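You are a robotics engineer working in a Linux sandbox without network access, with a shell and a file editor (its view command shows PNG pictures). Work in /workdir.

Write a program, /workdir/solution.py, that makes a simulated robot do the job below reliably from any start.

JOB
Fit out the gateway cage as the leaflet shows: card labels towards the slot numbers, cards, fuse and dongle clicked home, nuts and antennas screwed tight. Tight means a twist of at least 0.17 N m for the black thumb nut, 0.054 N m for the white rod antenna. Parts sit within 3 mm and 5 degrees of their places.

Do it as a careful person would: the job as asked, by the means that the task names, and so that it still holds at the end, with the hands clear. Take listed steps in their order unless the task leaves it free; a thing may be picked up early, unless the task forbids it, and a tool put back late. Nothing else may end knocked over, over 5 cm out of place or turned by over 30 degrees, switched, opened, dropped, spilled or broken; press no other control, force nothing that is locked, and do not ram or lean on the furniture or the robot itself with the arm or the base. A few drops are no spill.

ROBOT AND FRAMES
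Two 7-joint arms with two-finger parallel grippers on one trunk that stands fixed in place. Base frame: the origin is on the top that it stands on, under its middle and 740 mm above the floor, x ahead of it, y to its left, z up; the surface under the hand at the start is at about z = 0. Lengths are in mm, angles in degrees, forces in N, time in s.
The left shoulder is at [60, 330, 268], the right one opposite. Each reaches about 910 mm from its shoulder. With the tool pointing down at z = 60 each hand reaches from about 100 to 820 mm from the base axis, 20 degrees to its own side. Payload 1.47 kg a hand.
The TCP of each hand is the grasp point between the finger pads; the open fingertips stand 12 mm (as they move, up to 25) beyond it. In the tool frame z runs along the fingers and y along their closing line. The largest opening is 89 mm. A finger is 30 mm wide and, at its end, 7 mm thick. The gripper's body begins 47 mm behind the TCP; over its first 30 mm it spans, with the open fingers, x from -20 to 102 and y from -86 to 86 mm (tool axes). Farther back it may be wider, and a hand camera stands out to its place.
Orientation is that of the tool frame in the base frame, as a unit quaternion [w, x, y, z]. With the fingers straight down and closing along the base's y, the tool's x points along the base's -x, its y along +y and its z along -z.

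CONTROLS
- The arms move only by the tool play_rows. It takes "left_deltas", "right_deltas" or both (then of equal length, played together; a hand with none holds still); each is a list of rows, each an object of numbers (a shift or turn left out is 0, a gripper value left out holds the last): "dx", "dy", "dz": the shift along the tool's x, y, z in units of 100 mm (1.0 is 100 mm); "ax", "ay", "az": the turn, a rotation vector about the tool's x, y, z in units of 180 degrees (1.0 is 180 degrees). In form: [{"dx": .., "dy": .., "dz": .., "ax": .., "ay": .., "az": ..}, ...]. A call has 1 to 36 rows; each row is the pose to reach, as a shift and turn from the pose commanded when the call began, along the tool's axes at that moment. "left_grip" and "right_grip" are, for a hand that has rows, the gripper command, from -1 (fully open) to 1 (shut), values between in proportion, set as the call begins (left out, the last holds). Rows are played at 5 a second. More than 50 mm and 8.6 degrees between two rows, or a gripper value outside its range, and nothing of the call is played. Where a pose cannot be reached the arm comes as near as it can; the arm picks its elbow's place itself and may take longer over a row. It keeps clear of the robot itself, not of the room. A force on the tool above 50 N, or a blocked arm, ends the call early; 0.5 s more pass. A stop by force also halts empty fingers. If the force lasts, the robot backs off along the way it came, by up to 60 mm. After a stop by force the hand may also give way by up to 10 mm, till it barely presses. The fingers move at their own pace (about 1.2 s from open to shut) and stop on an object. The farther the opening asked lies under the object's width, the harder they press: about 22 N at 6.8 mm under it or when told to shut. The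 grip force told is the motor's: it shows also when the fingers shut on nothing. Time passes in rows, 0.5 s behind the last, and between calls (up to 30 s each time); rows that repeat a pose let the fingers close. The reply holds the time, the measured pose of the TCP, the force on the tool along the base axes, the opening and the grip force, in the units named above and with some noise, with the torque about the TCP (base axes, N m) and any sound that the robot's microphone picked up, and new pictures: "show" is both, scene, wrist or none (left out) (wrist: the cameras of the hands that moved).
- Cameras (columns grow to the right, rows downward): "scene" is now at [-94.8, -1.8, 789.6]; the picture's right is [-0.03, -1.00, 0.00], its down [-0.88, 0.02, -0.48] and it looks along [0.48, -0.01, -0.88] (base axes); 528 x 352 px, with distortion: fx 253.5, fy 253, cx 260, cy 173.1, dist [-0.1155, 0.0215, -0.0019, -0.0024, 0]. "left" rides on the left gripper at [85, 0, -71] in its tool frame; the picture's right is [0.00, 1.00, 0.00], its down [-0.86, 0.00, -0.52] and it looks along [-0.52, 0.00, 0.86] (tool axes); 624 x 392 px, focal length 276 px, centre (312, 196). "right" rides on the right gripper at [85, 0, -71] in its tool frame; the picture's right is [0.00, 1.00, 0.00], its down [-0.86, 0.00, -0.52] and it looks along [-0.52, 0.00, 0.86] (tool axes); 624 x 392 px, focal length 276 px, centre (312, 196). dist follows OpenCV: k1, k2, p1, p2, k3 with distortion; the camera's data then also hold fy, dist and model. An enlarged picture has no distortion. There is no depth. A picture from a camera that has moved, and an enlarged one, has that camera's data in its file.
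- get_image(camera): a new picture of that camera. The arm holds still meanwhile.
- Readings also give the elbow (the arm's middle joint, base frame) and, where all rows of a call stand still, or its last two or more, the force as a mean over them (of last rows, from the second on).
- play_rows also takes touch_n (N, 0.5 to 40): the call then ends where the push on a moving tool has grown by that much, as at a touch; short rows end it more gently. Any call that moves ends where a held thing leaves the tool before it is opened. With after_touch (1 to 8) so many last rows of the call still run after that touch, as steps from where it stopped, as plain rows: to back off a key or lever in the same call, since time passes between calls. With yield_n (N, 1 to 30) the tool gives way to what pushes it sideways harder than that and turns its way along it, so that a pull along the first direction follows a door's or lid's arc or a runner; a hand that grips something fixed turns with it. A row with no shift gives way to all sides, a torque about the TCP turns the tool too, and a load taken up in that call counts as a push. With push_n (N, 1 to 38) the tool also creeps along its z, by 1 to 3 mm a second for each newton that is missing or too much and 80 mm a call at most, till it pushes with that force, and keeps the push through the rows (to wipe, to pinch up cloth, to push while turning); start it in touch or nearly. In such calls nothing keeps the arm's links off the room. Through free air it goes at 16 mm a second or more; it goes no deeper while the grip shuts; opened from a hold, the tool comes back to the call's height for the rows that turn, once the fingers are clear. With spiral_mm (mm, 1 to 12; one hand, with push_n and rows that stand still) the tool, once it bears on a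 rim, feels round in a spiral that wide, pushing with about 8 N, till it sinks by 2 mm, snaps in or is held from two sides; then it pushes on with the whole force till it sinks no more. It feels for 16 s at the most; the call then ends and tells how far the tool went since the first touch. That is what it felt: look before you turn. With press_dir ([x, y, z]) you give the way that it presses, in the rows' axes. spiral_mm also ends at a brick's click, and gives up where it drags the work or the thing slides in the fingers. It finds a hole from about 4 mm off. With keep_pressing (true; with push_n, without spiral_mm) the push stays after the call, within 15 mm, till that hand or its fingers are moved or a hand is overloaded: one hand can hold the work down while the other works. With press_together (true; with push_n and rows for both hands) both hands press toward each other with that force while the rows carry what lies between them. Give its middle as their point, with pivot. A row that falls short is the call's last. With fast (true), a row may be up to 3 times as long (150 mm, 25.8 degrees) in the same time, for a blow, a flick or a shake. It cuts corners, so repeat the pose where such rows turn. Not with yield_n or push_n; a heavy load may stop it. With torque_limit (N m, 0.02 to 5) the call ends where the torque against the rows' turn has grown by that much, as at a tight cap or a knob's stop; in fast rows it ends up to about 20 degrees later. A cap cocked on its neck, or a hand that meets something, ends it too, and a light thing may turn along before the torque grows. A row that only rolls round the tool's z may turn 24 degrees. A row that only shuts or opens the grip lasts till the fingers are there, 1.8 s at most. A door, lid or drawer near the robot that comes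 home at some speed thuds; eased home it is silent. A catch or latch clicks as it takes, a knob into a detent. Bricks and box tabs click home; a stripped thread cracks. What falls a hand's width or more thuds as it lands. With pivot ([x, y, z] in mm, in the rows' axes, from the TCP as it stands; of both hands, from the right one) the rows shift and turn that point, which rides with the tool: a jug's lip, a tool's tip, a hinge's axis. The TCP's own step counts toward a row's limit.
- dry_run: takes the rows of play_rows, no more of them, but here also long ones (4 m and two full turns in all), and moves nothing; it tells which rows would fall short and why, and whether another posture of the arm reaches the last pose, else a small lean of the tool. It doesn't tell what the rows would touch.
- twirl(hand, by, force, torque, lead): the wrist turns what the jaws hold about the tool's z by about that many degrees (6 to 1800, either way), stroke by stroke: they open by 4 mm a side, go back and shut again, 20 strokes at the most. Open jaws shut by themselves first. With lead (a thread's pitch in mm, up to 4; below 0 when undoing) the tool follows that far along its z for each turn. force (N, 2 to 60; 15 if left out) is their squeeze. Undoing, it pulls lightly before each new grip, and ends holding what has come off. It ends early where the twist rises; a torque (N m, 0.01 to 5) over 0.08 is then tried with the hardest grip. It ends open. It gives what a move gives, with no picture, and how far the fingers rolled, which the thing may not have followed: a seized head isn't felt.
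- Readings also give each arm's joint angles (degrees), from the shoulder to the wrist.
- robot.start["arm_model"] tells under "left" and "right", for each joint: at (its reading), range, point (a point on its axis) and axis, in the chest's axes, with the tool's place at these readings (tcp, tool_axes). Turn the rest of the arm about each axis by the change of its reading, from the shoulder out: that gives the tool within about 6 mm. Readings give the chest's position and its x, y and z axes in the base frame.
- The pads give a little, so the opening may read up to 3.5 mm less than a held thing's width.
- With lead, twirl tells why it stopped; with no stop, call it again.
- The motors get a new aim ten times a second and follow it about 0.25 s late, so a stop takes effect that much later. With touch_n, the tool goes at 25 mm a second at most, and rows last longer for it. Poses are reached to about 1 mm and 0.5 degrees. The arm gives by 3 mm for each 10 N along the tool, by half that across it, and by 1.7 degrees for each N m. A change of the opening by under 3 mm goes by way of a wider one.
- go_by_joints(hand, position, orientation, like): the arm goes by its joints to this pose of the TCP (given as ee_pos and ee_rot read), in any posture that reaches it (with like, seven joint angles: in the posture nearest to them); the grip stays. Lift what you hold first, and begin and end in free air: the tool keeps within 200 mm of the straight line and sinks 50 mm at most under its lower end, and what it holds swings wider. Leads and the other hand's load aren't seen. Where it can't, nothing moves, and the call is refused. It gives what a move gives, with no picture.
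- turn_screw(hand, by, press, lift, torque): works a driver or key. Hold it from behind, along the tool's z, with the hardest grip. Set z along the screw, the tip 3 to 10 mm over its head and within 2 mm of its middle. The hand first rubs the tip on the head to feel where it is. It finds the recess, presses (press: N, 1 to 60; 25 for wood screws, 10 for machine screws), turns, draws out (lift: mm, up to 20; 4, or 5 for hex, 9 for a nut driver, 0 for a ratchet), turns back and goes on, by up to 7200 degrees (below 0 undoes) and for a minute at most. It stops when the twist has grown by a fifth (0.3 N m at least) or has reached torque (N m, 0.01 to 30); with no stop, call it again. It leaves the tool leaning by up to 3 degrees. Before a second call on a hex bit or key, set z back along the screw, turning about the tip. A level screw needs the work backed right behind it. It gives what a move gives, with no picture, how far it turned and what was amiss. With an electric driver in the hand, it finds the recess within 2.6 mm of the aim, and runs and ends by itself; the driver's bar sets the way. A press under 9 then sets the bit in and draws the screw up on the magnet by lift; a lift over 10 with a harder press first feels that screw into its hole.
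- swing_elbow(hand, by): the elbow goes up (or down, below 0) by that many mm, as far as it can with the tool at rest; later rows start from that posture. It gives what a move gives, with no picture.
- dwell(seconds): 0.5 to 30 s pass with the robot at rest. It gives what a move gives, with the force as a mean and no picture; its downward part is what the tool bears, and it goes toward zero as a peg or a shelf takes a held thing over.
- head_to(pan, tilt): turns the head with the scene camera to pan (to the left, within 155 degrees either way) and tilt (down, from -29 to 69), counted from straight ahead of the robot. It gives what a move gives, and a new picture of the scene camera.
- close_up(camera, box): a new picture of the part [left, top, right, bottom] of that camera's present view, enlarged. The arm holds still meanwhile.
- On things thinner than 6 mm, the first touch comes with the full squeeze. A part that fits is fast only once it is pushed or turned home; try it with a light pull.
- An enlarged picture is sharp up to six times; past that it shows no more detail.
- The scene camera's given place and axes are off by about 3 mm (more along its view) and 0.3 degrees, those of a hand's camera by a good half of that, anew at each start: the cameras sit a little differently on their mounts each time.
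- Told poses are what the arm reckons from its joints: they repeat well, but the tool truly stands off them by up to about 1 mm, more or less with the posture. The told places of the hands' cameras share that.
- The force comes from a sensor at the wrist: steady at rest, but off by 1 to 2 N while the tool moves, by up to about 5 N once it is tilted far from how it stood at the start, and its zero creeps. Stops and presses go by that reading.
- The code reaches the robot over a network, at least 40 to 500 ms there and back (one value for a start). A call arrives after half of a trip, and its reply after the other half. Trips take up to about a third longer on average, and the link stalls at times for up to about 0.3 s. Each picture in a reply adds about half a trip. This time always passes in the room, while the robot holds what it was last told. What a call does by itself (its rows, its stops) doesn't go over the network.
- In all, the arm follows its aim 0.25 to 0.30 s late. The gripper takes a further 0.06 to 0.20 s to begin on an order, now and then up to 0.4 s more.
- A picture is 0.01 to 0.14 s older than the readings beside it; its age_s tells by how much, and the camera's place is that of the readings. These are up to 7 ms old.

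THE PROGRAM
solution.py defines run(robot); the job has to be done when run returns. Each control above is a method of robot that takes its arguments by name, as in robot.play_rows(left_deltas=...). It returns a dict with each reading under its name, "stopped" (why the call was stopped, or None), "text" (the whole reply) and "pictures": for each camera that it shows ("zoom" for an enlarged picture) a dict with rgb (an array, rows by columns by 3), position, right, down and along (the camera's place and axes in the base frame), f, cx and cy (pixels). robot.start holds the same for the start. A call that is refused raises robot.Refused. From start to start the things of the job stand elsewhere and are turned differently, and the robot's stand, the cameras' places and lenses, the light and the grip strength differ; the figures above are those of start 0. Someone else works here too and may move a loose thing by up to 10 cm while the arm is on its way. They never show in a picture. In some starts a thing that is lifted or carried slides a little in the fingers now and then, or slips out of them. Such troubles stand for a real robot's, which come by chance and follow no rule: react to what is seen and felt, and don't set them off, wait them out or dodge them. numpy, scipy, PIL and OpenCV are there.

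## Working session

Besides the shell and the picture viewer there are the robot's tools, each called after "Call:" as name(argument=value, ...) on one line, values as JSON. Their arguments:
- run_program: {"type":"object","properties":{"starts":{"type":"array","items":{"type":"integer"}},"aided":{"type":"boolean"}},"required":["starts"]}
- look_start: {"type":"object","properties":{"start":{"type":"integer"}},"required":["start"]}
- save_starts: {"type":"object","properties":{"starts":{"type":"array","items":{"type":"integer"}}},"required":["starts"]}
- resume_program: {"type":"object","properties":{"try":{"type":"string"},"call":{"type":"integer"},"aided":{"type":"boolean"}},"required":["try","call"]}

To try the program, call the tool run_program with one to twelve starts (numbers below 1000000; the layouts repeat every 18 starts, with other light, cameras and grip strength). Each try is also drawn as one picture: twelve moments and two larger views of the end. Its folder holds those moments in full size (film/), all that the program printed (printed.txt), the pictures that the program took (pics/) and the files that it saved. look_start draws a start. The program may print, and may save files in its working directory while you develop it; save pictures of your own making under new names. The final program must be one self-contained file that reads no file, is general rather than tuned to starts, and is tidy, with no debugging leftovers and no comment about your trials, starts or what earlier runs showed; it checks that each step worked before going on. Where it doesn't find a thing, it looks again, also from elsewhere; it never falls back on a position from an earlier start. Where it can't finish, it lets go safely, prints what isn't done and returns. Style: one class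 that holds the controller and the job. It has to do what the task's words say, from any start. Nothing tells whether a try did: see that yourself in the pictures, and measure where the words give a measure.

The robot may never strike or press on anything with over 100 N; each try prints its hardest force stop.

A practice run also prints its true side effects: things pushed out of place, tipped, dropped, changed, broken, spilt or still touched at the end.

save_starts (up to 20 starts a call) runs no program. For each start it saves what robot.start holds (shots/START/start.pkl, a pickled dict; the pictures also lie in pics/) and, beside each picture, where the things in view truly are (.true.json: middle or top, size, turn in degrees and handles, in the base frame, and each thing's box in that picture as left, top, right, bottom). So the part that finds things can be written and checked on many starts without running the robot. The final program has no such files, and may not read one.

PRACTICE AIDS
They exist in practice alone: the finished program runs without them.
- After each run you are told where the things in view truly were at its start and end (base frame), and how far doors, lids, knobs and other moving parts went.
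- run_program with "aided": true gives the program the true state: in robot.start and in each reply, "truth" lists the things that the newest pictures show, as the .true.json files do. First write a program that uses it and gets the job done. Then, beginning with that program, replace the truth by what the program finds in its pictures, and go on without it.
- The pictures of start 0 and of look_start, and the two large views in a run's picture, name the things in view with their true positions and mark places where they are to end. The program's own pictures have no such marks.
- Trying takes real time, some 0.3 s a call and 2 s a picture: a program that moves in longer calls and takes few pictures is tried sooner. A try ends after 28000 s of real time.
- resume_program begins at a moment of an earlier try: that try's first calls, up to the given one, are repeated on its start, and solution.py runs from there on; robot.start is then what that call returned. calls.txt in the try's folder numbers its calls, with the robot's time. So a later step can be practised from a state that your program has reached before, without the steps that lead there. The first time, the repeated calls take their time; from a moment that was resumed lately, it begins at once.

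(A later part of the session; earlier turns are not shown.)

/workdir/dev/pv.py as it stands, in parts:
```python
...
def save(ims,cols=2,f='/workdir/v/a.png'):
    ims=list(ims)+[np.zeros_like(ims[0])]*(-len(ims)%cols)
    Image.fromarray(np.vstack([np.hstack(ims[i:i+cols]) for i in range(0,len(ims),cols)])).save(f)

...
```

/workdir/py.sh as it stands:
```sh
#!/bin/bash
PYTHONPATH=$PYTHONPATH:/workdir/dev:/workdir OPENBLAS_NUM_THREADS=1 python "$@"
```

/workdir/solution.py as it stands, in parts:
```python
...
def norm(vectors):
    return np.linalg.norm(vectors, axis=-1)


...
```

```bash
cd /workdir && cat src_048/10_class.py src_048/40_handling.py | tail -c +29001; cat src_048/50_fitting.py
```

```text
    # ------------------------------------------------------------ fitting the parts

    def nearest_seat(self, thing):
        """A thing's seat, turned the way that is nearest to how the thing now stands."""
        seat = self.seat_of(thing)
        if thing.kind in ROUND:
            local = levelled(inv(seat) @ thing.pose)
            return seat @ shift(*-local[:2, 3]) @ local
        seats = seat @ like_turns(thing.kind)
        return seats[apart(thing.pose, seats)[1].argmin()]

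    def in_line(self, thing):
        """Whether a thing is already on its way into its seat."""
        error = untwist(inv(self.nearest_seat(thing)) @ thing.pose)
        return norm(error[:2]) < 3 and np.degrees(norm(error[3:])) < 5 and -4 < error[Z] < thing.entry - 1

    def on_thread(self, thing):
        return thing.kind in TIGHT and self.in_line(thing)

    def height(self, hand):
        """How high the held thing stands over its seat."""
        held = self.held[hand]
        return (inv(self.seat_of(held.thing)) @ self.tool(hand) @ held.mount)[Z, 3]

    def tool_for(self, hand, height):
        """The tool's pose that holds the thing at a height over its seat."""
        held = self.held[hand]
        held.thing.pose = self.tool(hand) @ held.mount
        return self.nearest_seat(held.thing) @ shift(z=height) @ inv(held.mount)

    def lower(self, hand, height, **options):
        """Takes the held thing straight to a height over its seat."""
        return self.glide(hand, shift(z=height - self.height(hand)) @ self.tool(hand), **options)

    def press(self, hand, force, **options):
        """Presses straight down."""
        return self.play(hand, np.zeros((4, 6)), push_n=force, press_dir=(-self.tool(hand)[Z, :3]).tolist(), **options)

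    def sight_cage(self, hand):
        """Sees anew, past what the hand holds, where the cage stands."""
        view, held = self.view_thing(hand, self.cage), self.held[hand]
        if held:
            view.blockers = joined([view.blockers, moved(self.tool(hand) @ held.mount, grown(held.thing.shape.solid, 1))])
        result = self.judge(self.cage, [view], (3, 3, 0.2, 0.05, 0.05, 3), (4, 2, 1, 0.5, 0.25))
        self.cage_moved = result.score < 0.38
        if self.cage_moved:
            raise RuntimeError("the cage isn't where it was")
        self.cage.pose = levelled(result.pose)

    def carry_over(self, hand):
        """Carries the held thing to high over its seat."""
        held = self.held[hand]
        tools = self.seat_of(held.thing) @ like_turns(held.thing.kind) @ inv(held.mount)
        room = gap(hands_at(tools, held.width, 8), self.surroundings(), 4)
        tools, room = tools[room > 0], room[room > 0]
        lift = np.maximum(CRUISE - lowest_point(moved(tools, self.load_boxes(hand))), held.thing.entry + 20)
        self.park(OTHER[hand])
        self.rise(hand)
        if not self.take_up(self.options(hand, np.stack([shift(z=lift) @ tools, tools], 1), 10 * (4 - room))):
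            raise RuntimeError(f"there is no way to the seat of the {held.thing.name}")

    def line_up(self, hand):
        """Brings the held thing to just over its seat, by sight."""
        entry = self.held[hand].thing.entry
        self.carry_over(hand)
        for _ in range(5):
            self.check_hold(hand)
            self.sight_cage(hand)
            goal = self.tool_for(hand, entry + 4)
            distance, angle = apart(self.tool(hand), goal)
            if angle > 20:
                self.carry_over(hand)
            elif max(distance, angle) > 1.5:
                self.insist(self.glide(hand, goal, pace=8, touch_n=6))
            else:
                self.settle(hand, goal)
                return
        raise RuntimeError(f"the {self.held[hand].thing.name} couldn't be lined up")

    def enter(self, hand):
        """Lowers the held thing into its guides, or onto its stud, feeling for the way if it meets a rim."""
        thing = self.held[hand].thing
        thing.clicked = False
        inside = thing.entry - min(thing.entry / 4, 7)
        self.lower(hand, thing.entry - 9, pace=1.5, touch_n=4)
        if self.height(hand) > inside:
            self.press(hand, 8, spiral_mm=3.5)
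        if self.height(hand) > inside + 0.5:
            self.press(hand, 1)
            self.tug(hand)
            raise RuntimeError(f"the {thing.name} didn't find its way in")

    def push_home(self, hand):
        """Presses the held thing into its seat, harder each time till it has clicked and lies on it."""
        thing = self.held[hand].thing
        self.lower(hand, 0, pace=4, touch_n=7)
        for force in (6, 12, 17, 22, 26, 30, 36):
            self.press(hand, force)
            home = self.height(hand) < 2 and (thing.kind in UNLATCHED or thing.clicked and force > 15)
            if home:
                break
        self.press(hand, 1)
        if not (home or thing.clicked):
            raise RuntimeError(f"the {thing.name} didn't go home")
        self.let_go(hand, 25)

    def screw_tight(self, hand):
        """Runs the thing that stands on its thread down, and turns it tight."""
        held = self.held[hand]
        thing, needed = held.thing, TIGHT[held.thing.kind]
        axis = inv(self.seat_of(thing)) @ self.tool(hand)
        if norm(axis[:2, 3]) > 5 or slant(axis) > 7:
            self.let_go(hand, 25)
            raise RuntimeError(f"the {thing.name} isn't held along its thread")
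        self.press(hand, 3)
        self.held[hand] = None
        for _ in range(6):
            seated = self.call("twirl", hand=hand, by=1800, lead=PITCH[thing.kind], torque=1.4 * needed)["stopped"]
            too_low = max((self.seat_of(thing) - self.tool(hand) @ held.mount)[Z, 3], 0)
            self.glide(hand, shift(z=too_low) @ self.tool(hand) @ turn(Z, -45 if seated else 0))
            thing.pose = self.tool(hand) @ held.mount
            tight = seated and self.last_turn(hand, 1.5 * needed) > 1.1 * needed
            self.grip(hand, held.width + 8)
            if tight:
                break
        self.draw_back(hand, 25)
        if not tight:
            raise RuntimeError(f"the {thing.name} didn't come tight")

    def last_turn(self, hand, enough):
        """Grips and turns on in small steps till the twist is steadily enough; gives the greatest steady twist."""
        idle, twists, steady = self.state[hand + "_torque"][Z], [0.0] * 4, 0.0
        self.grip(hand, 0)
        while steady < enough and len(twists) < 21:
            twists.append(self.glide(hand, self.tool(hand) @ turn(Z, 3), rest=2)[hand + "_torque"][Z] - idle)
            steady = max(steady, np.median(twists[-5:]))
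        return steady

    def confirm(self, hand, thing):
        """Sees that a thing sits in its place; from then on it is part of the cage."""
        self.rise(hand)
        view = self.view_thing(hand, thing, 25)
        thing.pose = seat = self.nearest_seat(thing)
        result = self.judge(thing, [view], (1, 1, 3, 1, 1, 1), (2, 1, 0.5, 0.3))
        distance, angle = apart(seat, result.pose)
        if result.score < 0.3 or distance > 2.5 or angle > 4:
            raise RuntimeError(f"the {thing.name} doesn't sit in its place")
        self.cage.shape = combined(self.cage.shape, thing.shape, inv(self.cage.pose) @ seat)
        thing.pose, thing.fitted = None, True

    def pick_up(self, thing):
        """Finds and grasps a thing, clearing other parts out of its way; gives the hand."""
        views = self.locate(thing)
        for room, other in self.neighbours(thing, 6):
            if room < 0 and middle_of(other)[Z] > middle_of(thing)[Z] and self.move_aside(other):
                views = self.locate(thing)
        hand = self.grasp(thing, views)
        if not hand:
            if not any(self.move_aside(other) for room, other in self.neighbours(thing, 0) if room < 25):
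                if thing.tries > 1 and middle_of(thing)[Z] < 30:
                    self.nudge(thing)
                self.search_around(thing)
            raise RuntimeError(f"there was no way to grasp the {thing.name}")
        return hand

    def fit_part(self, thing):
        thing.tries += 1
        if self.cage_moved or thing.tries % 4 == 0:
            self.search_table()
        hand = self.pick_up(thing)
        if not self.in_line(thing):
            self.lift(hand)
            if not self.ready_to_fit(hand):
                hand = self.hand_over(hand)
            self.line_up(hand)
            self.enter(hand)
            if thing.kind in TIGHT:
                self.press(hand, 2)
                self.let_go(hand, 25)
                self.rise(hand)
                self.sight_cage(hand)
                hand = self.pick_up(thing)
                if not self.on_thread(thing):
                    self.lift(hand)
                    raise RuntimeError(f"the {thing.name} didn't stay on its thread")
        if thing.kind in TIGHT:
            self.screw_tight(hand)
        else:
            self.push_home(hand)
        self.confirm(hand, thing)

    def free_hands(self):
        """After a mishap: lifts both hands and puts down what they hold, at the worst right where it is."""
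        for unload in (self.put_down, self.put_down, self.set_down):
            for hand in sorted(HANDS, key=lambda hand: self.held[hand] is not None):
                try:
                    if unload != self.set_down:
                        self.rise(hand)
                    if self.held[hand]:
                        unload(hand)
                except Exception as trouble:
                    self.say(trouble)

    def persist(self, action, *arguments):
        """Tries an action till it goes through, freeing the hands whatever goes wrong; tells whether it did."""
        for _ in range(ATTEMPTS):
            try:
                action(*arguments)
                return True
            except Exception as trouble:
                self.say(trouble)
                self.free_hands()
        return False

    def work(self):
        if self.persist(self.take_stock):
            for thing in self.steps:
                if not (thing.fitted or self.persist(self.fit_part, thing)):
                    break
                self.say(f"the {thing.name} is fitted")
        for hand in HANDS:
            self.persist(self.park, hand)
        missing = [thing.name for thing in self.steps if not thing.fitted]
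        self.say("not done: " + ", ".join(missing) if missing else "the cage is fitted out")


def run(robot):
    CageFitter(robot).work()
```

Call:
run_program(starts=[145,146,147,148,149,151,152,153,162,173])

```text
start 145: the program ran to its end; ended at 2250 s after 1127 calls; force stops 0; side effects: none; picture: runs/049_start145/film.png
truly, at the start (base frame, mm): gateway cage middle [336.0, -160.0, 51.0], turned -90.0 degrees; white dust filter middle [408.0, -521.0, 48.0], turned -90.0 degrees; fan cassette middle [491.0, -219.0, 44.0], turned -32.0 degrees; lock bar middle [264.0, 125.0, 16.0], turned -90.0 degrees; red supply card middle [458.0, -47.0, 12.0], turned -130.0 degrees; green input card middle [202.0, -285.0, 8.0], turned -81.0 degrees; yellow radio card middle [414.0, 311.0, 10.0], turned 92.0 degrees; black logic card middle [233.0, -561.0, 15.0], turned -81.0 degrees; green input card middle [109.0, 124.0, 8.0], turned -25.0 degrees; blue network card middle [408.0, 45.0, 48.0], turned -90.0 degrees; orange radio card middle [408.0, 125.0, 48.0], turned -90.0 degrees; black thumb nut middle [231.0, -38.0, 9.0], turned 138.0 degrees; black thumb nut middle [180.0, -31.0, 9.0], turned -22.0 degrees; brown fuse carrier middle [359.0, -300.0, 7.0], turned 178.0 degrees; purple licence dongle middle [286.0, -470.0, 26.0], turned -90.0 degrees; white rod antenna middle [286.0, -365.0, 36.0], turned -90.0 degrees
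truly, at the end (base frame, mm): gateway cage middle [336.0, -160.0, 51.0], turned -90.0 degrees; white dust filter middle [336.0, -63.0, 54.0], turned 90.0 degrees; fan cassette middle [336.0, -83.0, 54.0], turned -90.0 degrees; lock bar middle [289.0, -159.0, 85.0], turned -90.0 degrees; red supply card middle [336.0, -109.0, 54.0], turned -90.0 degrees; green input card middle [336.0, -205.0, 54.0], turned -90.0 degrees; yellow radio card middle [336.0, -157.0, 54.0], turned -90.0 degrees; black logic card middle [336.0, -181.0, 54.0], turned -90.0 degrees; green input card middle [336.0, -133.0, 54.0], turned -90.0 degrees; blue network card middle [336.0, -229.0, 54.0], turned -90.0 degrees; orange radio card middle [336.0, -253.0, 54.0], turned -90.0 degrees; black thumb nut middle [289.0, -274.0, 98.0], turned -2.0 degrees; black thumb nut middle [289.0, -45.0, 98.0], turned -56.0 degrees; brown fuse carrier middle [377.0, -109.0, 97.0], turned 150.0 degrees; purple licence dongle middle [376.0, -181.0, 102.0], turned -90.0 degrees; white rod antenna middle [376.0, -157.0, 116.0], turned -30.0 degrees
   315 s  the fan is fitted
   370 s  the filter is fitted
   473 s  the green card of slot 2 is fitted
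   565 s  the red card of slot 1 is fitted
   660 s  the black card of slot 4 is fitted
   758 s  the yellow card of slot 3 is fitted
   821 s  the orange card of slot 7 is fitted
   880 s  the blue card of slot 6 is fitted
   987 s  the green card of slot 5 is fitted
  1055 s  the lock bar is fitted
  1319 s  the nut 1 is fitted
  1596 s  the nut 2 is fitted
  1695 s  the fuse is fitted
  1764 s  the dongle is fitted
  2003 s  the antenna of slot 3 is fitted
  2247 s  the antenna of slot 7 is fitted
  2250 s  the cage is fitted out

start 146: the program ran to its end; ended at 2461 s after 1117 calls; force stops 0; side effects: none; picture: runs/049_start146/film.png
truly, at the start (base frame, mm): gateway cage middle [272.0, -163.0, 51.0], turned 93.0 degrees; white dust filter middle [408.0, -521.0, 48.0], turned -90.0 degrees; fan cassette middle [268.0, -608.0, 44.0], turned 87.0 degrees; lock bar middle [264.0, 125.0, 16.0], turned -90.0 degrees; red supply card middle [132.0, 61.0, 8.0], turned 53.0 degrees; yellow radio card middle [644.0, 119.0, 8.0], turned -21.0 degrees; black logic card middle [436.0, -269.0, 8.0], turned -104.0 degrees; green input card middle [408.0, 165.0, 48.0], turned -90.0 degrees; blue network card middle [408.0, 45.0, 48.0], turned -90.0 degrees; orange radio card middle [470.0, -109.0, 8.0], turned 116.0 degrees; black thumb nut middle [373.0, -144.0, 9.0], turned -67.0 degrees; black thumb nut middle [489.0, 302.0, 9.0], turned 146.0 degrees; brown fuse carrier middle [385.0, -332.0, 21.0], turned 89.0 degrees; purple licence dongle middle [286.0, -470.0, 26.0], turned -90.0 degrees; white rod antenna middle [286.0, -365.0, 36.0], turned -90.0 degrees; white rod antenna middle [286.0, -415.0, 36.0], turned -90.0 degrees
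truly, at the end (base frame, mm): gateway cage middle [272.0, -163.0, 51.0], turned 93.0 degrees; white dust filter middle [277.0, -260.0, 54.0], turned 94.0 degrees; fan cassette middle [276.0, -240.0, 54.0], turned 93.0 degrees; lock bar middle [319.0, -160.0, 85.0], turned -87.0 degrees; red supply card middle [275.0, -213.0, 54.0], turned 93.0 degrees; green input card middle [270.0, -117.0, 54.0], turned 93.0 degrees; yellow radio card middle [272.0, -165.0, 54.0], turned 93.0 degrees; black logic card middle [271.0, -141.0, 54.0], turned 93.0 degrees; green input card middle [274.0, -189.0, 54.0], turned 93.0 degrees; blue network card middle [268.0, -94.0, 54.0], turned 93.0 degrees; orange radio card middle [267.0, -69.0, 54.0], turned 93.0 degrees; black thumb nut middle [326.0, -274.0, 98.0], turned -110.0 degrees; black thumb nut middle [313.0, -46.0, 98.0], turned 39.0 degrees; brown fuse carrier middle [235.0, -216.0, 97.0], turned 44.0 degrees; purple licence dongle middle [231.0, -144.0, 102.0], turned -86.0 degrees; white rod antenna middle [227.0, -72.0, 116.0], turned -133.0 degrees
   316 s  the fan is fitted
   391 s  the filter is fitted
   469 s  the green card of slot 2 is fitted
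   572 s  the red card of slot 1 is fitted
   685 s  the black card of slot 4 is fitted
   807 s  the yellow card of slot 3 is fitted
   930 s  the orange card of slot 7 is fitted
  1003 s  the blue card of slot 6 is fitted
  1119 s  the green card of slot 5 is fitted
  1157 s  the lock bar slipped out of the fingers
  1158 s  a move was stopped: stopped in row 1 (right hand): the held thing left the tool; the commanded pose is now the measured one
  1234 s  the lock bar is fitted
  1514 s  the nut 1 is fitted
  1785 s  the nut 2 is fitted
  1856 s  the fuse is fitted
  1934 s  the dongle is fitted
  2189 s  the antenna of slot 3 is fitted
  2458 s  the antenna of slot 7 is fitted
  2461 s  the cage is fitted out

start 147: the program ran to its end; ended at 2765 s after 1217 calls; force stops 0; side effects: none; picture: runs/049_start147/film.png
truly, at the start (base frame, mm): gateway cage middle [303.0, -186.0, 51.0], turned -97.0 degrees; white dust filter middle [408.0, -521.0, 48.0], turned -90.0 degrees; fan cassette middle [408.0, -465.0, 48.0], turned -90.0 degrees; lock bar middle [264.0, 125.0, 16.0], turned -90.0 degrees; red supply card middle [474.0, -92.0, 14.0], turned -145.0 degrees; green input card middle [408.0, -365.0, 48.0], turned -90.0 degrees; yellow radio card middle [174.0, 171.0, 8.0], turned -179.0 degrees; black logic card middle [357.0, -582.0, 12.0], turned -95.0 degrees; green input card middle [534.0, 213.0, 8.0], turned -172.0 degrees; blue network card middle [411.0, 30.0, 48.0], turned 88.0 degrees; orange radio card middle [408.0, 125.0, 48.0], turned -90.0 degrees; black thumb nut middle [314.0, 38.0, 13.0], turned 19.0 degrees; black thumb nut middle [313.0, 155.0, 13.0], turned -96.0 degrees; brown fuse carrier middle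 [333.0, -417.0, 21.0], turned 2.0 degrees; purple licence dongle middle [286.0, -470.0, 26.0], turned -90.0 degrees; white rod antenna middle [286.0, -365.0, 36.0], turned -90.0 degrees
truly, at the end (base frame, mm): gateway cage middle [303.0, -186.0, 51.0], turned -97.0 degrees; white dust filter middle [316.0, -89.0, 54.0], turned 83.0 degrees; fan cassette middle [312.0, -109.0, 54.0], turned -97.0 degrees; lock bar middle [256.0, -180.0, 85.0], turned -98.0 degrees; red supply card middle [309.0, -135.0, 54.0], turned -97.0 degrees; green input card middle [306.0, -159.0, 54.0], turned -97.0 degrees; yellow radio card middle [303.0, -183.0, 54.0], turned -97.0 degrees; black logic card middle [300.0, -206.0, 54.0], turned -97.0 degrees; green input card middle [297.0, -230.0, 54.0], turned -97.0 degrees; blue network card middle [294.0, -254.0, 54.0], turned -98.0 degrees; orange radio card middle [291.0, -278.0, 54.0], turned -97.0 degrees; black thumb nut middle [241.0, -293.0, 98.0], turned -10.0 degrees; black thumb nut middle [271.0, -66.0, 98.0], turned 178.0 degrees; brown fuse carrier middle [349.0, -140.0, 97.0], turned 9.0 degrees; purple licence dongle middle [340.0, -211.0, 102.0], turned -97.0 degrees; white rod antenna middle [330.0, -283.0, 116.0], turned -100.0 degrees
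   378 s  the fan is fitted
   449 s  the filter is fitted
   522 s  the green card of slot 2 is fitted
   634 s  the red card of slot 1 is fitted
   752 s  the black card of slot 4 is fitted
   869 s  the yellow card of slot 3 is fitted
   946 s  the orange card of slot 7 is fitted
  1020 s  the blue card of slot 6 is fitted
  1143 s  the green card of slot 5 is fitted
  1185 s  the lock bar slipped out of the fingers
  1488 s  the lock bar is fitted
  1776 s  the nut 1 is fitted
  2071 s  the nut 2 is fitted
  2149 s  the fuse is fitted
  2218 s  the dongle is fitted
  2484 s  the antenna of slot 3 is fitted
  2756 s  the antenna of slot 7 is fitted
  2764 s  the cage is fitted out

start 148: the program ran to its end; ended at 2180 s after 1087 calls; force stops 0; side effects: none; picture: runs/049_start148/film.png
truly, at the start (base frame, mm): gateway cage middle [336.0, -160.0, 51.0], turned -90.0 degrees; white dust filter middle [408.0, -521.0, 48.0], turned -90.0 degrees; fan cassette middle [504.0, -314.0, 44.0], turned 3.0 degrees; lock bar middle [264.0, 125.0, 16.0], turned -90.0 degrees; red supply card middle [408.0, 85.0, 48.0], turned -90.0 degrees; green input card middle [229.0, -514.0, 17.0], turned 129.0 degrees; yellow radio card middle [204.0, 207.0, 17.0], turned 122.0 degrees; black logic card middle [448.0, -223.0, 11.0], turned -168.0 degrees; green input card middle [408.0, 165.0, 48.0], turned -90.0 degrees; blue network card middle [609.0, 117.0, 8.0], turned -19.0 degrees; orange radio card middle [202.0, -166.0, 8.0], turned -175.0 degrees; black thumb nut middle [298.0, 109.0, 13.0], turned 85.0 degrees; black thumb nut middle [306.0, 205.0, 13.0], turned 10.0 degrees; brown fuse carrier middle [578.0, -516.0, 17.0], turned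 164.0 degrees; purple licence dongle middle [290.0, -470.0, 27.0], turned -90.0 degrees; white rod antenna middle [286.0, -365.0, 36.0], turned -90.0 degrees
truly, at the end (base frame, mm): gateway cage middle [336.0, -160.0, 51.0], turned -90.0 degrees; white dust filter middle [336.0, -63.0, 54.0], turned 90.0 degrees; fan cassette middle [336.0, -83.0, 54.0], turned 90.0 degrees; lock bar middle [289.0, -160.0, 85.0], turned -90.0 degrees; red supply card middle [336.0, -109.0, 54.0], turned -90.0 degrees; green input card middle [336.0, -133.0, 54.0], turned -90.0 degrees; yellow radio card middle [336.0, -157.0, 54.0], turned -90.0 degrees; black logic card middle [336.0, -181.0, 54.0], turned -90.0 degrees; green input card middle [336.0, -205.0, 54.0], turned -90.0 degrees; blue network card middle [336.0, -229.0, 54.0], turned -90.0 degrees; orange radio card middle [335.0, -253.0, 54.0], turned -90.0 degrees; black thumb nut middle [289.0, -45.0, 98.0], turned 10.0 degrees; black thumb nut middle [288.0, -274.0, 98.0], turned -143.0 degrees; brown fuse carrier middle [376.0, -109.0, 97.0], turned 177.0 degrees; purple licence dongle middle [376.0, -181.0, 102.0], turned -89.0 degrees; white rod antenna middle [376.0, -157.0, 116.0], turned -60.0 degrees
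   308 s  the fan is fitted
   365 s  the filter is fitted
   464 s  the green card of slot 2 is fitted
   546 s  the red card of slot 1 is fitted
   643 s  the black card of slot 4 is fitted
   746 s  the yellow card of slot 3 is fitted
   846 s  the orange card of slot 7 is fitted
   945 s  the blue card of slot 6 is fitted
  1004 s  the green card of slot 5 is fitted
  1062 s  the lock bar is fitted
  1312 s  the nut 1 is fitted
  1575 s  the nut 2 is fitted
  1636 s  the fuse is fitted
  1704 s  the dongle is fitted
  1940 s  the antenna of slot 3 is fitted
  2178 s  the antenna of slot 7 is fitted
  2180 s  the cage is fitted out

start 149: the program ran to its end; ended at 2200 s after 1143 calls; force stops 0; side effects: none; picture: runs/049_start149/film.png
truly, at the start (base frame, mm): gateway cage middle [324.0, -143.0, 51.0], turned -87.0 degrees; white dust filter middle [417.0, -502.0, 48.0], turned -85.0 degrees; fan cassette middle [331.0, -407.0, 48.0], turned -170.0 degrees; lock bar middle [264.0, 125.0, 16.0], turned -90.0 degrees; red supply card middle [408.0, 85.0, 48.0], turned -90.0 degrees; green input card middle [270.0, -614.0, 12.0], turned 90.0 degrees; yellow radio card middle [117.0, 66.0, 21.0], turned -134.0 degrees; black logic card middle [219.0, -348.0, 12.0], turned -176.0 degrees; green input card middle [154.0, 137.0, 8.0], turned 23.0 degrees; blue network card middle [476.0, -126.0, 8.0], turned -177.0 degrees; orange radio card middle [408.0, 125.0, 48.0], turned -90.0 degrees; black thumb nut middle [315.0, 41.0, 13.0], turned 41.0 degrees; black thumb nut middle [422.0, 187.0, 13.0], turned -117.0 degrees; brown fuse carrier middle [403.0, -573.0, 17.0], turned -47.0 degrees; purple licence dongle middle [291.0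, -461.0, 26.0], turned -85.0 degrees; white rod antenna middle [282.0, -356.0, 36.0], turned -85.0 degrees
truly, at the end (base frame, mm): gateway cage middle [323.0, -143.0, 51.0], turned -87.0 degrees; white dust filter middle [317.0, -46.0, 54.0], turned 93.0 degrees; fan cassette middle [318.0, -66.0, 54.0], turned -87.0 degrees; lock bar middle [276.0, -147.0, 85.0], turned -87.0 degrees; red supply card middle [320.0, -92.0, 54.0], turned -86.0 degrees; green input card middle [326.0, -188.0, 54.0], turned -87.0 degrees; yellow radio card middle [323.0, -140.0, 54.0], turned -87.0 degrees; black logic card middle [325.0, -164.0, 54.0], turned -86.0 degrees; green input card middle [322.0, -116.0, 54.0], turned -86.0 degrees; blue network card middle [328.0, -212.0, 54.0], turned -86.0 degrees; orange radio card middle [329.0, -236.0, 54.0], turned -87.0 degrees; black thumb nut middle [270.0, -32.0, 98.0], turned -8.0 degrees; black thumb nut middle [283.0, -260.0, 98.0], turned 154.0 degrees; brown fuse carrier middle [360.0, -90.0, 97.0], turned -43.0 degrees; purple licence dongle middle [364.0, -161.0, 102.0], turned -88.0 degrees; white rod antenna middle [363.0, -138.0, 116.0], turned -41.0 degrees
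   288 s  the fan is fitted
   343 s  the filter is fitted
   510 s  the green card of slot 2 is fitted
   564 s  the red card of slot 1 is fitted
   665 s  the black card of slot 4 is fitted
   767 s  the yellow card of slot 3 is fitted
   824 s  the orange card of slot 7 is fitted
   922 s  the blue card of slot 6 is fitted
  1011 s  the green card of slot 5 is fitted
  1069 s  the lock bar is fitted
  1317 s  the nut 1 is fitted
  1334 s  the nut 2 has moved
  1618 s  the nut 2 is fitted
  1677 s  the fuse is fitted
  1735 s  the dongle is fitted
  1968 s  the antenna of slot 3 is fitted
  2198 s  the antenna of slot 7 is fitted
  2200 s  the cage is fitted out

start 151: the program ran to its end; ended at 2551 s after 1343 calls; force stops 0; side effects: none; picture: runs/049_start151/film.png
truly, at the start (base frame, mm): gateway cage middle [336.0, 40.0, 51.0], turned -90.0 degrees; white dust filter middle [408.0, -321.0, 48.0], turned -90.0 degrees; fan cassette middle [469.0, -44.0, 44.0], turned -125.0 degrees; lock bar middle [264.0, 325.0, 16.0], turned -90.0 degrees; red supply card middle [208.0, 280.0, 16.0], turned 156.0 degrees; green input card middle [467.0, 112.0, 8.0], turned 48.0 degrees; yellow radio card middle [365.0, 467.0, 12.0], turned 93.0 degrees; black logic card middle [571.0, -277.0, 8.0], turned -155.0 degrees; green input card middle [202.0, 140.0, 8.0], turned -16.0 degrees; blue network card middle [408.0, 245.0, 48.0], turned -90.0 degrees; orange radio card middle [408.0, 325.0, 48.0], turned -90.0 degrees; black thumb nut middle [587.0, 287.0, 9.0], turned 124.0 degrees; black thumb nut middle [214.0, 45.0, 9.0], turned 101.0 degrees; brown fuse carrier middle [190.0, -393.0, 17.0], turned 65.0 degrees; purple licence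 dongle middle [286.0, -270.0, 26.0], turned -90.0 degrees; white rod antenna middle [286.0, -165.0, 36.0], turned -90.0 degrees
truly, at the end (base frame, mm): gateway cage middle [336.0, 40.0, 51.0], turned -90.0 degrees; white dust filter middle [337.0, 137.0, 54.0], turned 90.0 degrees; fan cassette middle [336.0, 117.0, 54.0], turned -90.0 degrees; lock bar middle [289.0, 40.0, 85.0], turned -91.0 degrees; red supply card middle [336.0, 91.0, 54.0], turned -90.0 degrees; green input card middle [336.0, -5.0, 54.0], turned -90.0 degrees; yellow radio card middle [336.0, 43.0, 54.0], turned -90.0 degrees; black logic card middle [336.0, 19.0, 54.0], turned -90.0 degrees; green input card middle [336.0, 67.0, 54.0], turned -90.0 degrees; blue network card middle [336.0, -29.0, 54.0], turned -90.0 degrees; orange radio card middle [335.0, -53.0, 54.0], turned -90.0 degrees; black thumb nut middle [288.0, -74.0, 98.0], turned -57.0 degrees; black thumb nut middle [289.0, 155.0, 98.0], turned 56.0 degrees; brown fuse carrier middle [376.0, 91.0, 97.0], turned 49.0 degrees; purple licence dongle middle [376.0, 19.0, 102.0], turned -90.0 degrees; white rod antenna middle [375.0, -53.0, 116.0], turned -75.0 degrees
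   318 s  the fan is fitted
   371 s  the filter is fitted
   478 s  the green card of slot 2 is fitted
   510 s  the fingers didn't get round the red card of slot 1
   554 s  the fingers didn't get round the red card of slot 1
   596 s  the fingers didn't get round the red card of slot 1
   817 s  the fingers didn't get round the red card of slot 1
   926 s  the red card of slot 1 is fitted
  1019 s  the black card of slot 4 is fitted
  1107 s  the yellow card of slot 3 is fitted
  1171 s  the orange card of slot 7 is fitted
  1235 s  the blue card of slot 6 is fitted
  1326 s  the green card of slot 5 is fitted
  1386 s  the lock bar is fitted
  1664 s  the nut 1 is fitted
  1911 s  the nut 2 is fitted
  1986 s  the fuse is fitted
  2060 s  the dongle is fitted
  2310 s  the antenna of slot 3 is fitted
  2549 s  the antenna of slot 7 is fitted
  2551 s  the cage is fitted out

start 152: the program ran to its end; ended at 2776 s after 1482 calls; force stops 0; side effects: none; picture: runs/049_start152/film.png
truly, at the start (base frame, mm): gateway cage middle [319.0, -71.0, 51.0], turned 79.0 degrees; white dust filter middle [416.0, -416.0, 48.0], turned -90.0 degrees; fan cassette middle [416.0, -360.0, 48.0], turned -90.0 degrees; lock bar middle [264.0, 225.0, 16.0], turned -90.0 degrees; red supply card middle [408.0, 185.0, 48.0], turned -90.0 degrees; green input card middle [290.0, -297.0, 19.0], turned 2.0 degrees; yellow radio card middle [327.0, 159.0, 42.0], turned 176.0 degrees; black logic card middle [263.0, -504.0, 15.0], turned -90.0 degrees; green input card middle [593.0, 217.0, 8.0], turned 5.0 degrees; blue network card middle [409.0, 145.0, 48.0], turned -90.0 degrees; orange radio card middle [408.0, 225.0, 48.0], turned -90.0 degrees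; black thumb nut middle [158.0, 195.0, 9.0], turned 145.0 degrees; black thumb nut middle [440.0, 79.0, 9.0], turned 145.0 degrees; brown fuse carrier middle [512.0, -428.0, 7.0], turned 92.0 degrees; purple licence dongle middle [294.0, -365.0, 26.0], turned -90.0 degrees; white rod antenna middle [329.0, -258.0, 10.0], turned -88.0 degrees
truly, at the end (base frame, mm): gateway cage middle [318.0, -71.0, 51.0], turned 79.0 degrees; white dust filter middle [299.0, -166.0, 54.0], turned 79.0 degrees; fan cassette middle [302.0, -147.0, 54.0], turned 79.0 degrees; lock bar middle [364.0, -81.0, 85.0], turned -101.0 degrees; red supply card middle [308.0, -122.0, 54.0], turned 79.0 degrees; green input card middle [327.0, -27.0, 54.0], turned 79.0 degrees; yellow radio card middle [317.0, -75.0, 54.0], turned 79.0 degrees; black logic card middle [322.0, -51.0, 54.0], turned 79.0 degrees; green input card middle [313.0, -98.0, 54.0], turned 79.0 degrees; blue network card middle [332.0, -4.0, 54.0], turned 79.0 degrees; orange radio card middle [336.0, 20.0, 54.0], turned 79.0 degrees; black thumb nut middle [341.0, -193.0, 98.0], turned 77.0 degrees; black thumb nut middle [387.0, 31.0, 98.0], turned 29.0 degrees; brown fuse carrier middle [269.0, -114.0, 97.0], turned 19.0 degrees; purple licence dongle middle [283.0, -43.0, 102.0], turned -103.0 degrees; white rod antenna middle [278.0, -67.0, 116.0], turned 126.0 degrees
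   271 s  the fan is fitted
   324 s  the filter is fitted
   422 s  the green card of slot 2 is fitted
   486 s  the red card of slot 1 is fitted
   593 s  the black card of slot 4 is fitted
   628 s  the yellow card of slot 3 slipped out of the fingers
   814 s  the yellow card of slot 3 is fitted
   872 s  the orange card of slot 7 is fitted
  1007 s  the blue card of slot 6 is fitted
  1100 s  the green card of slot 5 is fitted
  1163 s  the lock bar is fitted
  1422 s  the nut 1 is fitted
  1679 s  the nut 2 is fitted
  1775 s  the fuse is fitted
  1841 s  the dongle didn't go home
  1989 s  the dongle is fitted
  2224 s  the antenna of slot 3 didn't find its way in
  2480 s  the antenna of slot 3 is fitted
  2773 s  the antenna of slot 7 is fitted
  2776 s  the cage is fitted out

start 153: the program ran to its end; ended at 3079 s after 1467 calls; force stops 0; side effects: none; picture: runs/049_start153/film.png
truly, at the start (base frame, mm): gateway cage middle [336.0, -160.0, 51.0], turned -90.0 degrees; white dust filter middle [408.0, -521.0, 48.0], turned -90.0 degrees; fan cassette middle [149.0, -439.0, 44.0], turned -22.0 degrees; lock bar middle [264.0, 125.0, 16.0], turned -90.0 degrees; red supply card middle [408.0, 84.0, 48.0], turned -91.0 degrees; green input card middle [453.0, -161.0, 8.0], turned 177.0 degrees; yellow radio card middle [492.0, 252.0, 49.0], turned -47.0 degrees; black logic card middle [217.0, -114.0, 8.0], turned -16.0 degrees; green input card middle [409.0, 164.0, 48.0], turned -91.0 degrees; blue network card middle [246.0, 35.0, 20.0], turned 180.0 degrees; orange radio card middle [626.0, 118.0, 8.0], turned -1.0 degrees; black thumb nut middle [316.0, 50.0, 13.0], turned 20.0 degrees; black thumb nut middle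 [160.0, 25.0, 9.0], turned 77.0 degrees; brown fuse carrier middle [419.0, -301.0, 17.0], turned 107.0 degrees; purple licence dongle middle [286.0, -470.0, 26.0], turned -90.0 degrees; white rod antenna middle [286.0, -365.0, 36.0], turned -90.0 degrees
truly, at the end (base frame, mm): gateway cage middle [336.0, -160.0, 51.0], turned -90.0 degrees; white dust filter middle [337.0, -63.0, 54.0], turned 90.0 degrees; fan cassette middle [337.0, -82.0, 54.0], turned 90.0 degrees; lock bar middle [289.0, -159.0, 85.0], turned -90.0 degrees; red supply card middle [336.0, -109.0, 54.0], turned -90.0 degrees; green input card middle [336.0, -133.0, 54.0], turned -90.0 degrees; yellow radio card middle [336.0, -157.0, 54.0], turned -90.0 degrees; black logic card middle [336.0, -181.0, 54.0], turned -90.0 degrees; green input card middle [336.0, -205.0, 54.0], turned -90.0 degrees; blue network card middle [336.0, -229.0, 54.0], turned -90.0 degrees; orange radio card middle [336.0, -253.0, 54.0], turned -90.0 degrees; black thumb nut middle [289.0, -274.0, 98.0], turned -50.0 degrees; black thumb nut middle [289.0, -45.0, 98.0], turned -7.0 degrees; brown fuse carrier middle [376.0, -109.0, 97.0], turned 123.0 degrees; purple licence dongle middle [376.0, -181.0, 102.0], turned -90.0 degrees; white rod antenna middle [376.0, -253.0, 116.0], turned -88.0 degrees
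   396 s  the fan is fitted
   467 s  the filter is fitted
   581 s  the green card of slot 2 is fitted
   652 s  the red card of slot 1 is fitted
   771 s  the black card of slot 4 is fitted
   826 s  a move was stopped: stopped in row 14 (right hand): the force on the tool changed by as much as was asked; the commanded pose now lies on the row's line, as far along as the tool got
   914 s  the yellow card of slot 3 slipped out of the fingers
  1007 s  a move was stopped: stopped in row 15 (right hand): the force on the tool changed by as much as was asked; the commanded pose now lies on the row's line, as far along as the tool got
  1352 s  the yellow card of slot 3 was caught and has to be grasped anew
  1492 s  the yellow card of slot 3 is fitted
  1615 s  the orange card of slot 7 is fitted
  1729 s  the blue card of slot 6 is fitted
  1796 s  the green card of slot 5 is fitted
  1862 s  the lock bar is fitted
  2136 s  the nut 1 is fitted
  2417 s  the nut 2 is fitted
  2487 s  the fuse is fitted
  2552 s  the dongle is fitted
  2792 s  the antenna of slot 3 is fitted
  3076 s  the antenna of slot 7 is fitted
  3079 s  the cage is fitted out

start 162: the program ran to its end; ended at 2397 s after 1182 calls; force stops 0; side effects: none; picture: runs/049_start162/film.png
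truly, at the start (base frame, mm): gateway cage middle [336.0, -60.0, 51.0], turned -90.0 degrees; white dust filter middle [408.0, -421.0, 48.0], turned -90.0 degrees; fan cassette middle [397.0, -336.0, 48.0], turned -36.0 degrees; lock bar middle [264.0, 224.0, 16.0], turned -90.0 degrees; red supply card middle [408.0, 185.0, 48.0], turned -90.0 degrees; green input card middle [206.0, -186.0, 12.0], turned 167.0 degrees; yellow radio card middle [489.0, 351.0, 49.0], turned 133.0 degrees; black logic card middle [429.0, -201.0, 38.0], turned -89.0 degrees; green input card middle [359.0, 130.0, 48.0], turned -73.0 degrees; blue network card middle [485.0, 60.0, 12.0], turned -25.0 degrees; orange radio card middle [408.0, 224.0, 48.0], turned -90.0 degrees; black thumb nut middle [189.0, -48.0, 9.0], turned -115.0 degrees; black thumb nut middle [163.0, 206.0, 9.0], turned 164.0 degrees; brown fuse carrier middle [486.0, -75.0, 17.0], turned -39.0 degrees; purple licence dongle middle [286.0, -370.0, 26.0], turned -90.0 degrees; white rod antenna middle [286.0, -265.0, 36.0], turned -90.0 degrees
truly, at the end (base frame, mm): gateway cage middle [336.0, -60.0, 51.0], turned -90.0 degrees; white dust filter middle [336.0, 37.0, 54.0], turned 90.0 degrees; fan cassette middle [335.0, 17.0, 54.0], turned -90.0 degrees; lock bar middle [289.0, -60.0, 85.0], turned -90.0 degrees; red supply card middle [336.0, -9.0, 54.0], turned -90.0 degrees; green input card middle [336.0, -105.0, 54.0], turned -90.0 degrees; yellow radio card middle [336.0, -57.0, 54.0], turned -90.0 degrees; black logic card middle [336.0, -81.0, 54.0], turned -90.0 degrees; green input card middle [336.0, -33.0, 54.0], turned -90.0 degrees; blue network card middle [336.0, -129.0, 54.0], turned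 -90.0 degrees; orange radio card middle [336.0, -153.0, 54.0], turned -90.0 degrees; black thumb nut middle [289.0, -175.0, 98.0], turned -176.0 degrees; black thumb nut middle [289.0, 54.0, 98.0], turned 113.0 degrees; brown fuse carrier middle [376.0, -9.0, 97.0], turned -9.0 degrees; purple licence dongle middle [376.0, -81.0, 102.0], turned -91.0 degrees; white rod antenna middle [376.0, -153.0, 116.0], turned -60.0 degrees
   353 s  the fan is fitted
   409 s  the filter is fitted
   478 s  the green card of slot 2 is fitted
   540 s  the red card of slot 1 is fitted
   610 s  the black card of slot 4 is fitted
   734 s  the yellow card of slot 3 was caught and has to be grasped anew
   870 s  the yellow card of slot 3 is fitted
   932 s  the orange card of slot 7 is fitted
  1033 s  the blue card of slot 6 is fitted
  1138 s  the green card of slot 5 is fitted
  1206 s  the lock bar is fitted
  1503 s  the nut 1 is fitted
  1763 s  the nut 2 is fitted
  1819 s  the fuse is fitted
  1888 s  the dongle is fitted
  2145 s  the antenna of slot 3 is fitted
  2394 s  the antenna of slot 7 is fitted
  2397 s  the cage is fitted out

start 173: the program ran to its end; ended at 2694 s after 1382 calls; force stops 0; side effects: none; picture: runs/049_start173/film.png
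truly, at the start (base frame, mm): gateway cage middle [247.0, 28.0, 51.0], turned -3.0 degrees; white dust filter middle [358.0, -371.0, 48.0], turned -90.0 degrees; fan cassette middle [387.0, -252.0, 48.0], turned 8.0 degrees; lock bar middle [214.0, 275.0, 16.0], turned -90.0 degrees; red supply card middle [358.0, 235.0, 48.0], turned -90.0 degrees; green input card middle [434.0, -123.0, 8.0], turned -80.0 degrees; yellow radio card middle [603.0, 275.0, 8.0], turned -33.0 degrees; black logic card middle [153.0, -164.0, 12.0], turned 136.0 degrees; green input card middle [455.0, 81.0, 8.0], turned 0.0 degrees; blue network card middle [281.0, 291.0, 44.0], turned -17.0 degrees; orange radio card middle [358.0, 274.0, 48.0], turned -90.0 degrees; black thumb nut middle [74.0, 146.0, 9.0], turned 120.0 degrees; black thumb nut middle [148.0, 199.0, 9.0], turned -1.0 degrees; brown fuse carrier middle [29.0, -222.0, 17.0], turned 173.0 degrees; purple licence dongle middle [236.0, -320.0, 26.0], turned -90.0 degrees; white rod antenna middle [236.0, -215.0, 36.0], turned -90.0 degrees
truly, at the end (base frame, mm): gateway cage middle [247.0, 28.0, 51.0], turned -3.0 degrees; white dust filter middle [150.0, 33.0, 54.0], turned -3.0 degrees; fan cassette middle [170.0, 32.0, 54.0], turned -3.0 degrees; lock bar middle [245.0, -19.0, 85.0], turned 177.0 degrees; red supply card middle [196.0, 31.0, 54.0], turned -3.0 degrees; green input card middle [292.0, 26.0, 54.0], turned -3.0 degrees; yellow radio card middle [244.0, 28.0, 54.0], turned -3.0 degrees; black logic card middle [268.0, 27.0, 54.0], turned -3.0 degrees; green input card middle [220.0, 30.0, 54.0], turned -3.0 degrees; blue network card middle [316.0, 24.0, 54.0], turned -3.0 degrees; orange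 radio card middle [340.0, 23.0, 54.0], turned -3.0 degrees; black thumb nut middle [130.0, -13.0, 98.0], turned 71.0 degrees; black thumb nut middle [358.0, -25.0, 98.0], turned -124.0 degrees; brown fuse carrier middle [198.0, 71.0, 97.0], turned 139.0 degrees; purple licence dongle middle [270.0, 67.0, 102.0], turned -2.0 degrees; white rod antenna middle [246.0, 68.0, 116.0], turned -38.0 degrees
   291 s  the fan is fitted
   350 s  the filter is fitted
   454 s  the green card of slot 2 is fitted
   521 s  the red card of slot 1 is fitted
   640 s  the black card of slot 4 is fitted
   752 s  the yellow card of slot 3 is fitted
   827 s  the orange card of slot 7 is fitted
   909 s  the blue card of slot 6 is fitted
  1013 s  the green card of slot 5 is fitted
  1096 s  the lock bar has moved
  1157 s  there was no way to grasp the lock bar
  1257 s  there was no way to grasp the lock bar
  1449 s  the lock bar is fitted
  1744 s  the nut 1 is fitted
  2006 s  the nut 2 is fitted
  2094 s  the fuse is fitted
  2170 s  the dongle is fitted
  2434 s  the antenna of slot 3 is fitted
  2685 s  the antenna of slot 7 is fitted
  2694 s  the cage is fitted out
```

```bash
cd /workdir && cp solution.py /workdir/final_049.py.txt && rm -rf src_049 && cp -r src src_049 && ls runs/049_start152 runs/049_start152/film
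```

```text
runs/049_start152:
calls.txt
film
film.png
pics
printed.txt
solution.py

runs/049_start152/film:
00_0s.png
01_34s.png
02_121s.png
03_238s.png
04_380s.png
05_587s.png
06_895s.png
07_1106s.png
08_1405s.png
09_1749s.png
10_2441s.png
11_2776s.png
```

View /workdir/runs/049_start152/film.png

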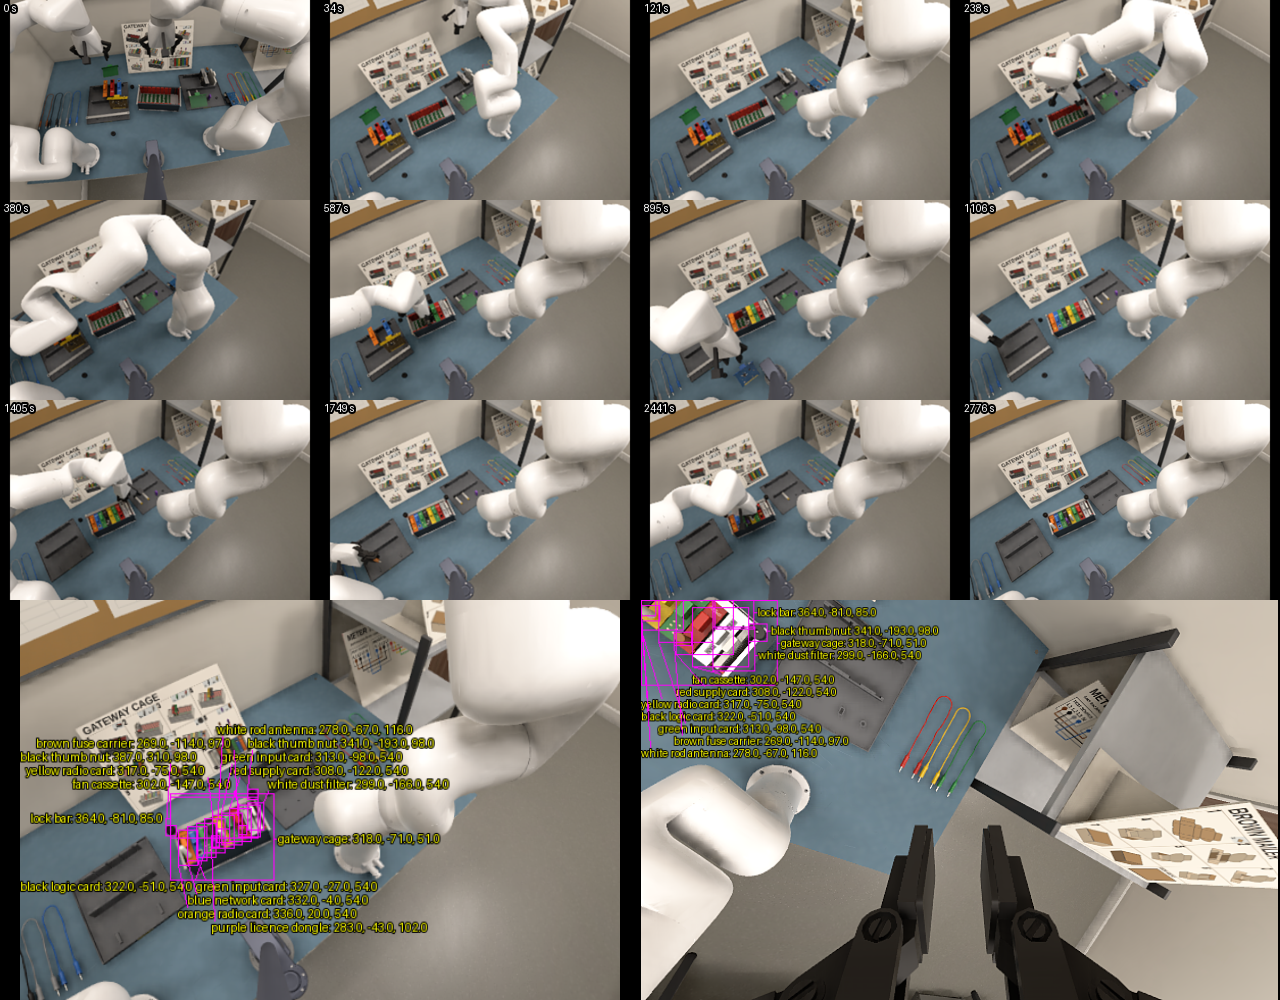

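```bash
cd /workdir && cat > dev/t47.py <<'E'
import os,glob,numpy as np
from PIL import Image,ImageDraw
S=[145,146,147,148,149,151,152,153,162,173]
W,H=416,261
M=Image.new('RGB',(W*4,H*5))
for i,s in enumerate(S):
    f=sorted(glob.glob(f'runs/049_start{s}/pics/*.png'),key=lambda p:int(os.path.basename(p).split('_')[0]))
    for j,k in enumerate((-5,-1)):
        im=Image.open(f[k]).convert('RGB').resize((W,H)); ImageDraw.Draw(im).text((3,3),str(s),fill=(255,255,0))
        M.paste(im,((i%2*2+j)*W,i//2*H))
M.save('v/a.png')
T={145:[(336,-160,-90),(336,-63),(336,-83),(289,-159),(336,-109),(336,-205),(336,-157),(336,-181),(336,-133),(336,-229),(336,-253),(289,-274),(289,-45),(377,-109),(376,-181),(376,-157)],
146:[(272,-163,93),(277,-260),(276,-240),(319,-160),(275,-213),(270,-117),(272,-165),(271,-141),(274,-189),(268,-94),(267,-69),(326,-274),(313,-46),(235,-216),(231,-144),(227,-72)],
147:[(303,-186,-97),(316,-89),(312,-109),(256,-180),(309,-135),(306,-159),(303,-183),(300,-206),(297,-230),(294,-254),(291,-278),(241,-293),(271,-66),(349,-140),(340,-211),(330,-283)],
148:[(336,-160,-90),(336,-63),(336,-83),(289,-160),(336,-109),(336,-133),(336,-157),(336,-181),(336,-205),(336,-229),(335,-253),(289,-45),(288,-274),(376,-109),(376,-181),(376,-157)],
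149:[(323,-143,-87),(317,-46),(318,-66),(276,-147),(320,-92),(326,-188),(323,-140),(325,-164),(322,-116),(328,-212),(329,-236),(270,-32),(283,-260),(360,-90),(364,-161),(363,-138)],
151:[(336,40,-90),(337,137),(336,117),(289,40),(336,91),(336,-5),(336,43),(336,19),(336,67),(336,-29),(335,-53),(288,-74),(289,155),(376,91),(376,19),(375,-53)],
152:[(318,-71,79),(299,-166),(302,-147),(364,-81),(308,-122),(327,-27),(317,-75),(322,-51),(313,-98),(332,-4),(336,20),(341,-193),(387,31),(269,-114),(283,-43),(278,-67)],
153:[(336,-160,-90),(337,-63),(337,-82),(289,-159),(336,-109),(336,-133),(336,-157),(336,-181),(336,-205),(336,-229),(336,-253),(289,-274),(289,-45),(376,-109),(376,-181),(376,-253)],
162:[(336,-60,-90),(336,37),(335,17),(289,-60),(336,-9),(336,-105),(336,-57),(336,-81),(336,-33),(336,-129),(336,-153),(289,-175),(289,54),(376,-9),(376,-81),(376,-153)],
173:[(247,28,-3),(150,33),(170,32),(245,-19),(196,31),(292,26),(244,28),(268,27),(220,30),(316,24),(340,23),(130,-13),(358,-25),(198,71),(270,67),(246,68)]}
seats=np.array([(-97,0),(-77,0),(0,-47),(-114.5,-47),(114.5,-47)]+[(-51+24*k,0) for k in range(7)]+[(-51,40),(21,40),(-3,40),(93,40)])
for s,t in T.items():
    x,y,a=t[0]; a=np.radians(a); R=np.array([[np.cos(a),-np.sin(a)],[np.sin(a),np.cos(a)]])
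    L=(np.array(t[1:])-[x,y])@R; print(s,np.linalg.norm(L[:,None]-seats,axis=2).min(1).max().round(1))
E
./py.sh dev/t47.py; cmp solution.py runs/049_start145/solution.py && echo same; grep -n "open(\|pickle\|import " solution.py; grep -n -i "start [0-9]\|trial\|debug\|earlier run\|truth" solution.py
```

```text
145 1.0
146 1.4
147 1.7
148 1.1
149 1.5
151 1.1
152 1.8
153 1.4
162 1.0
173 0.9
same
7:import contextlib
8:import functools
9:import itertools
10:from types import SimpleNamespace as Record
12:import cv2
13:import numpy as np
14:from scipy.sparse.csgraph import dijkstra
15:from scipy.spatial import cKDTree
16:from scipy.spatial.transform import Rotation
```

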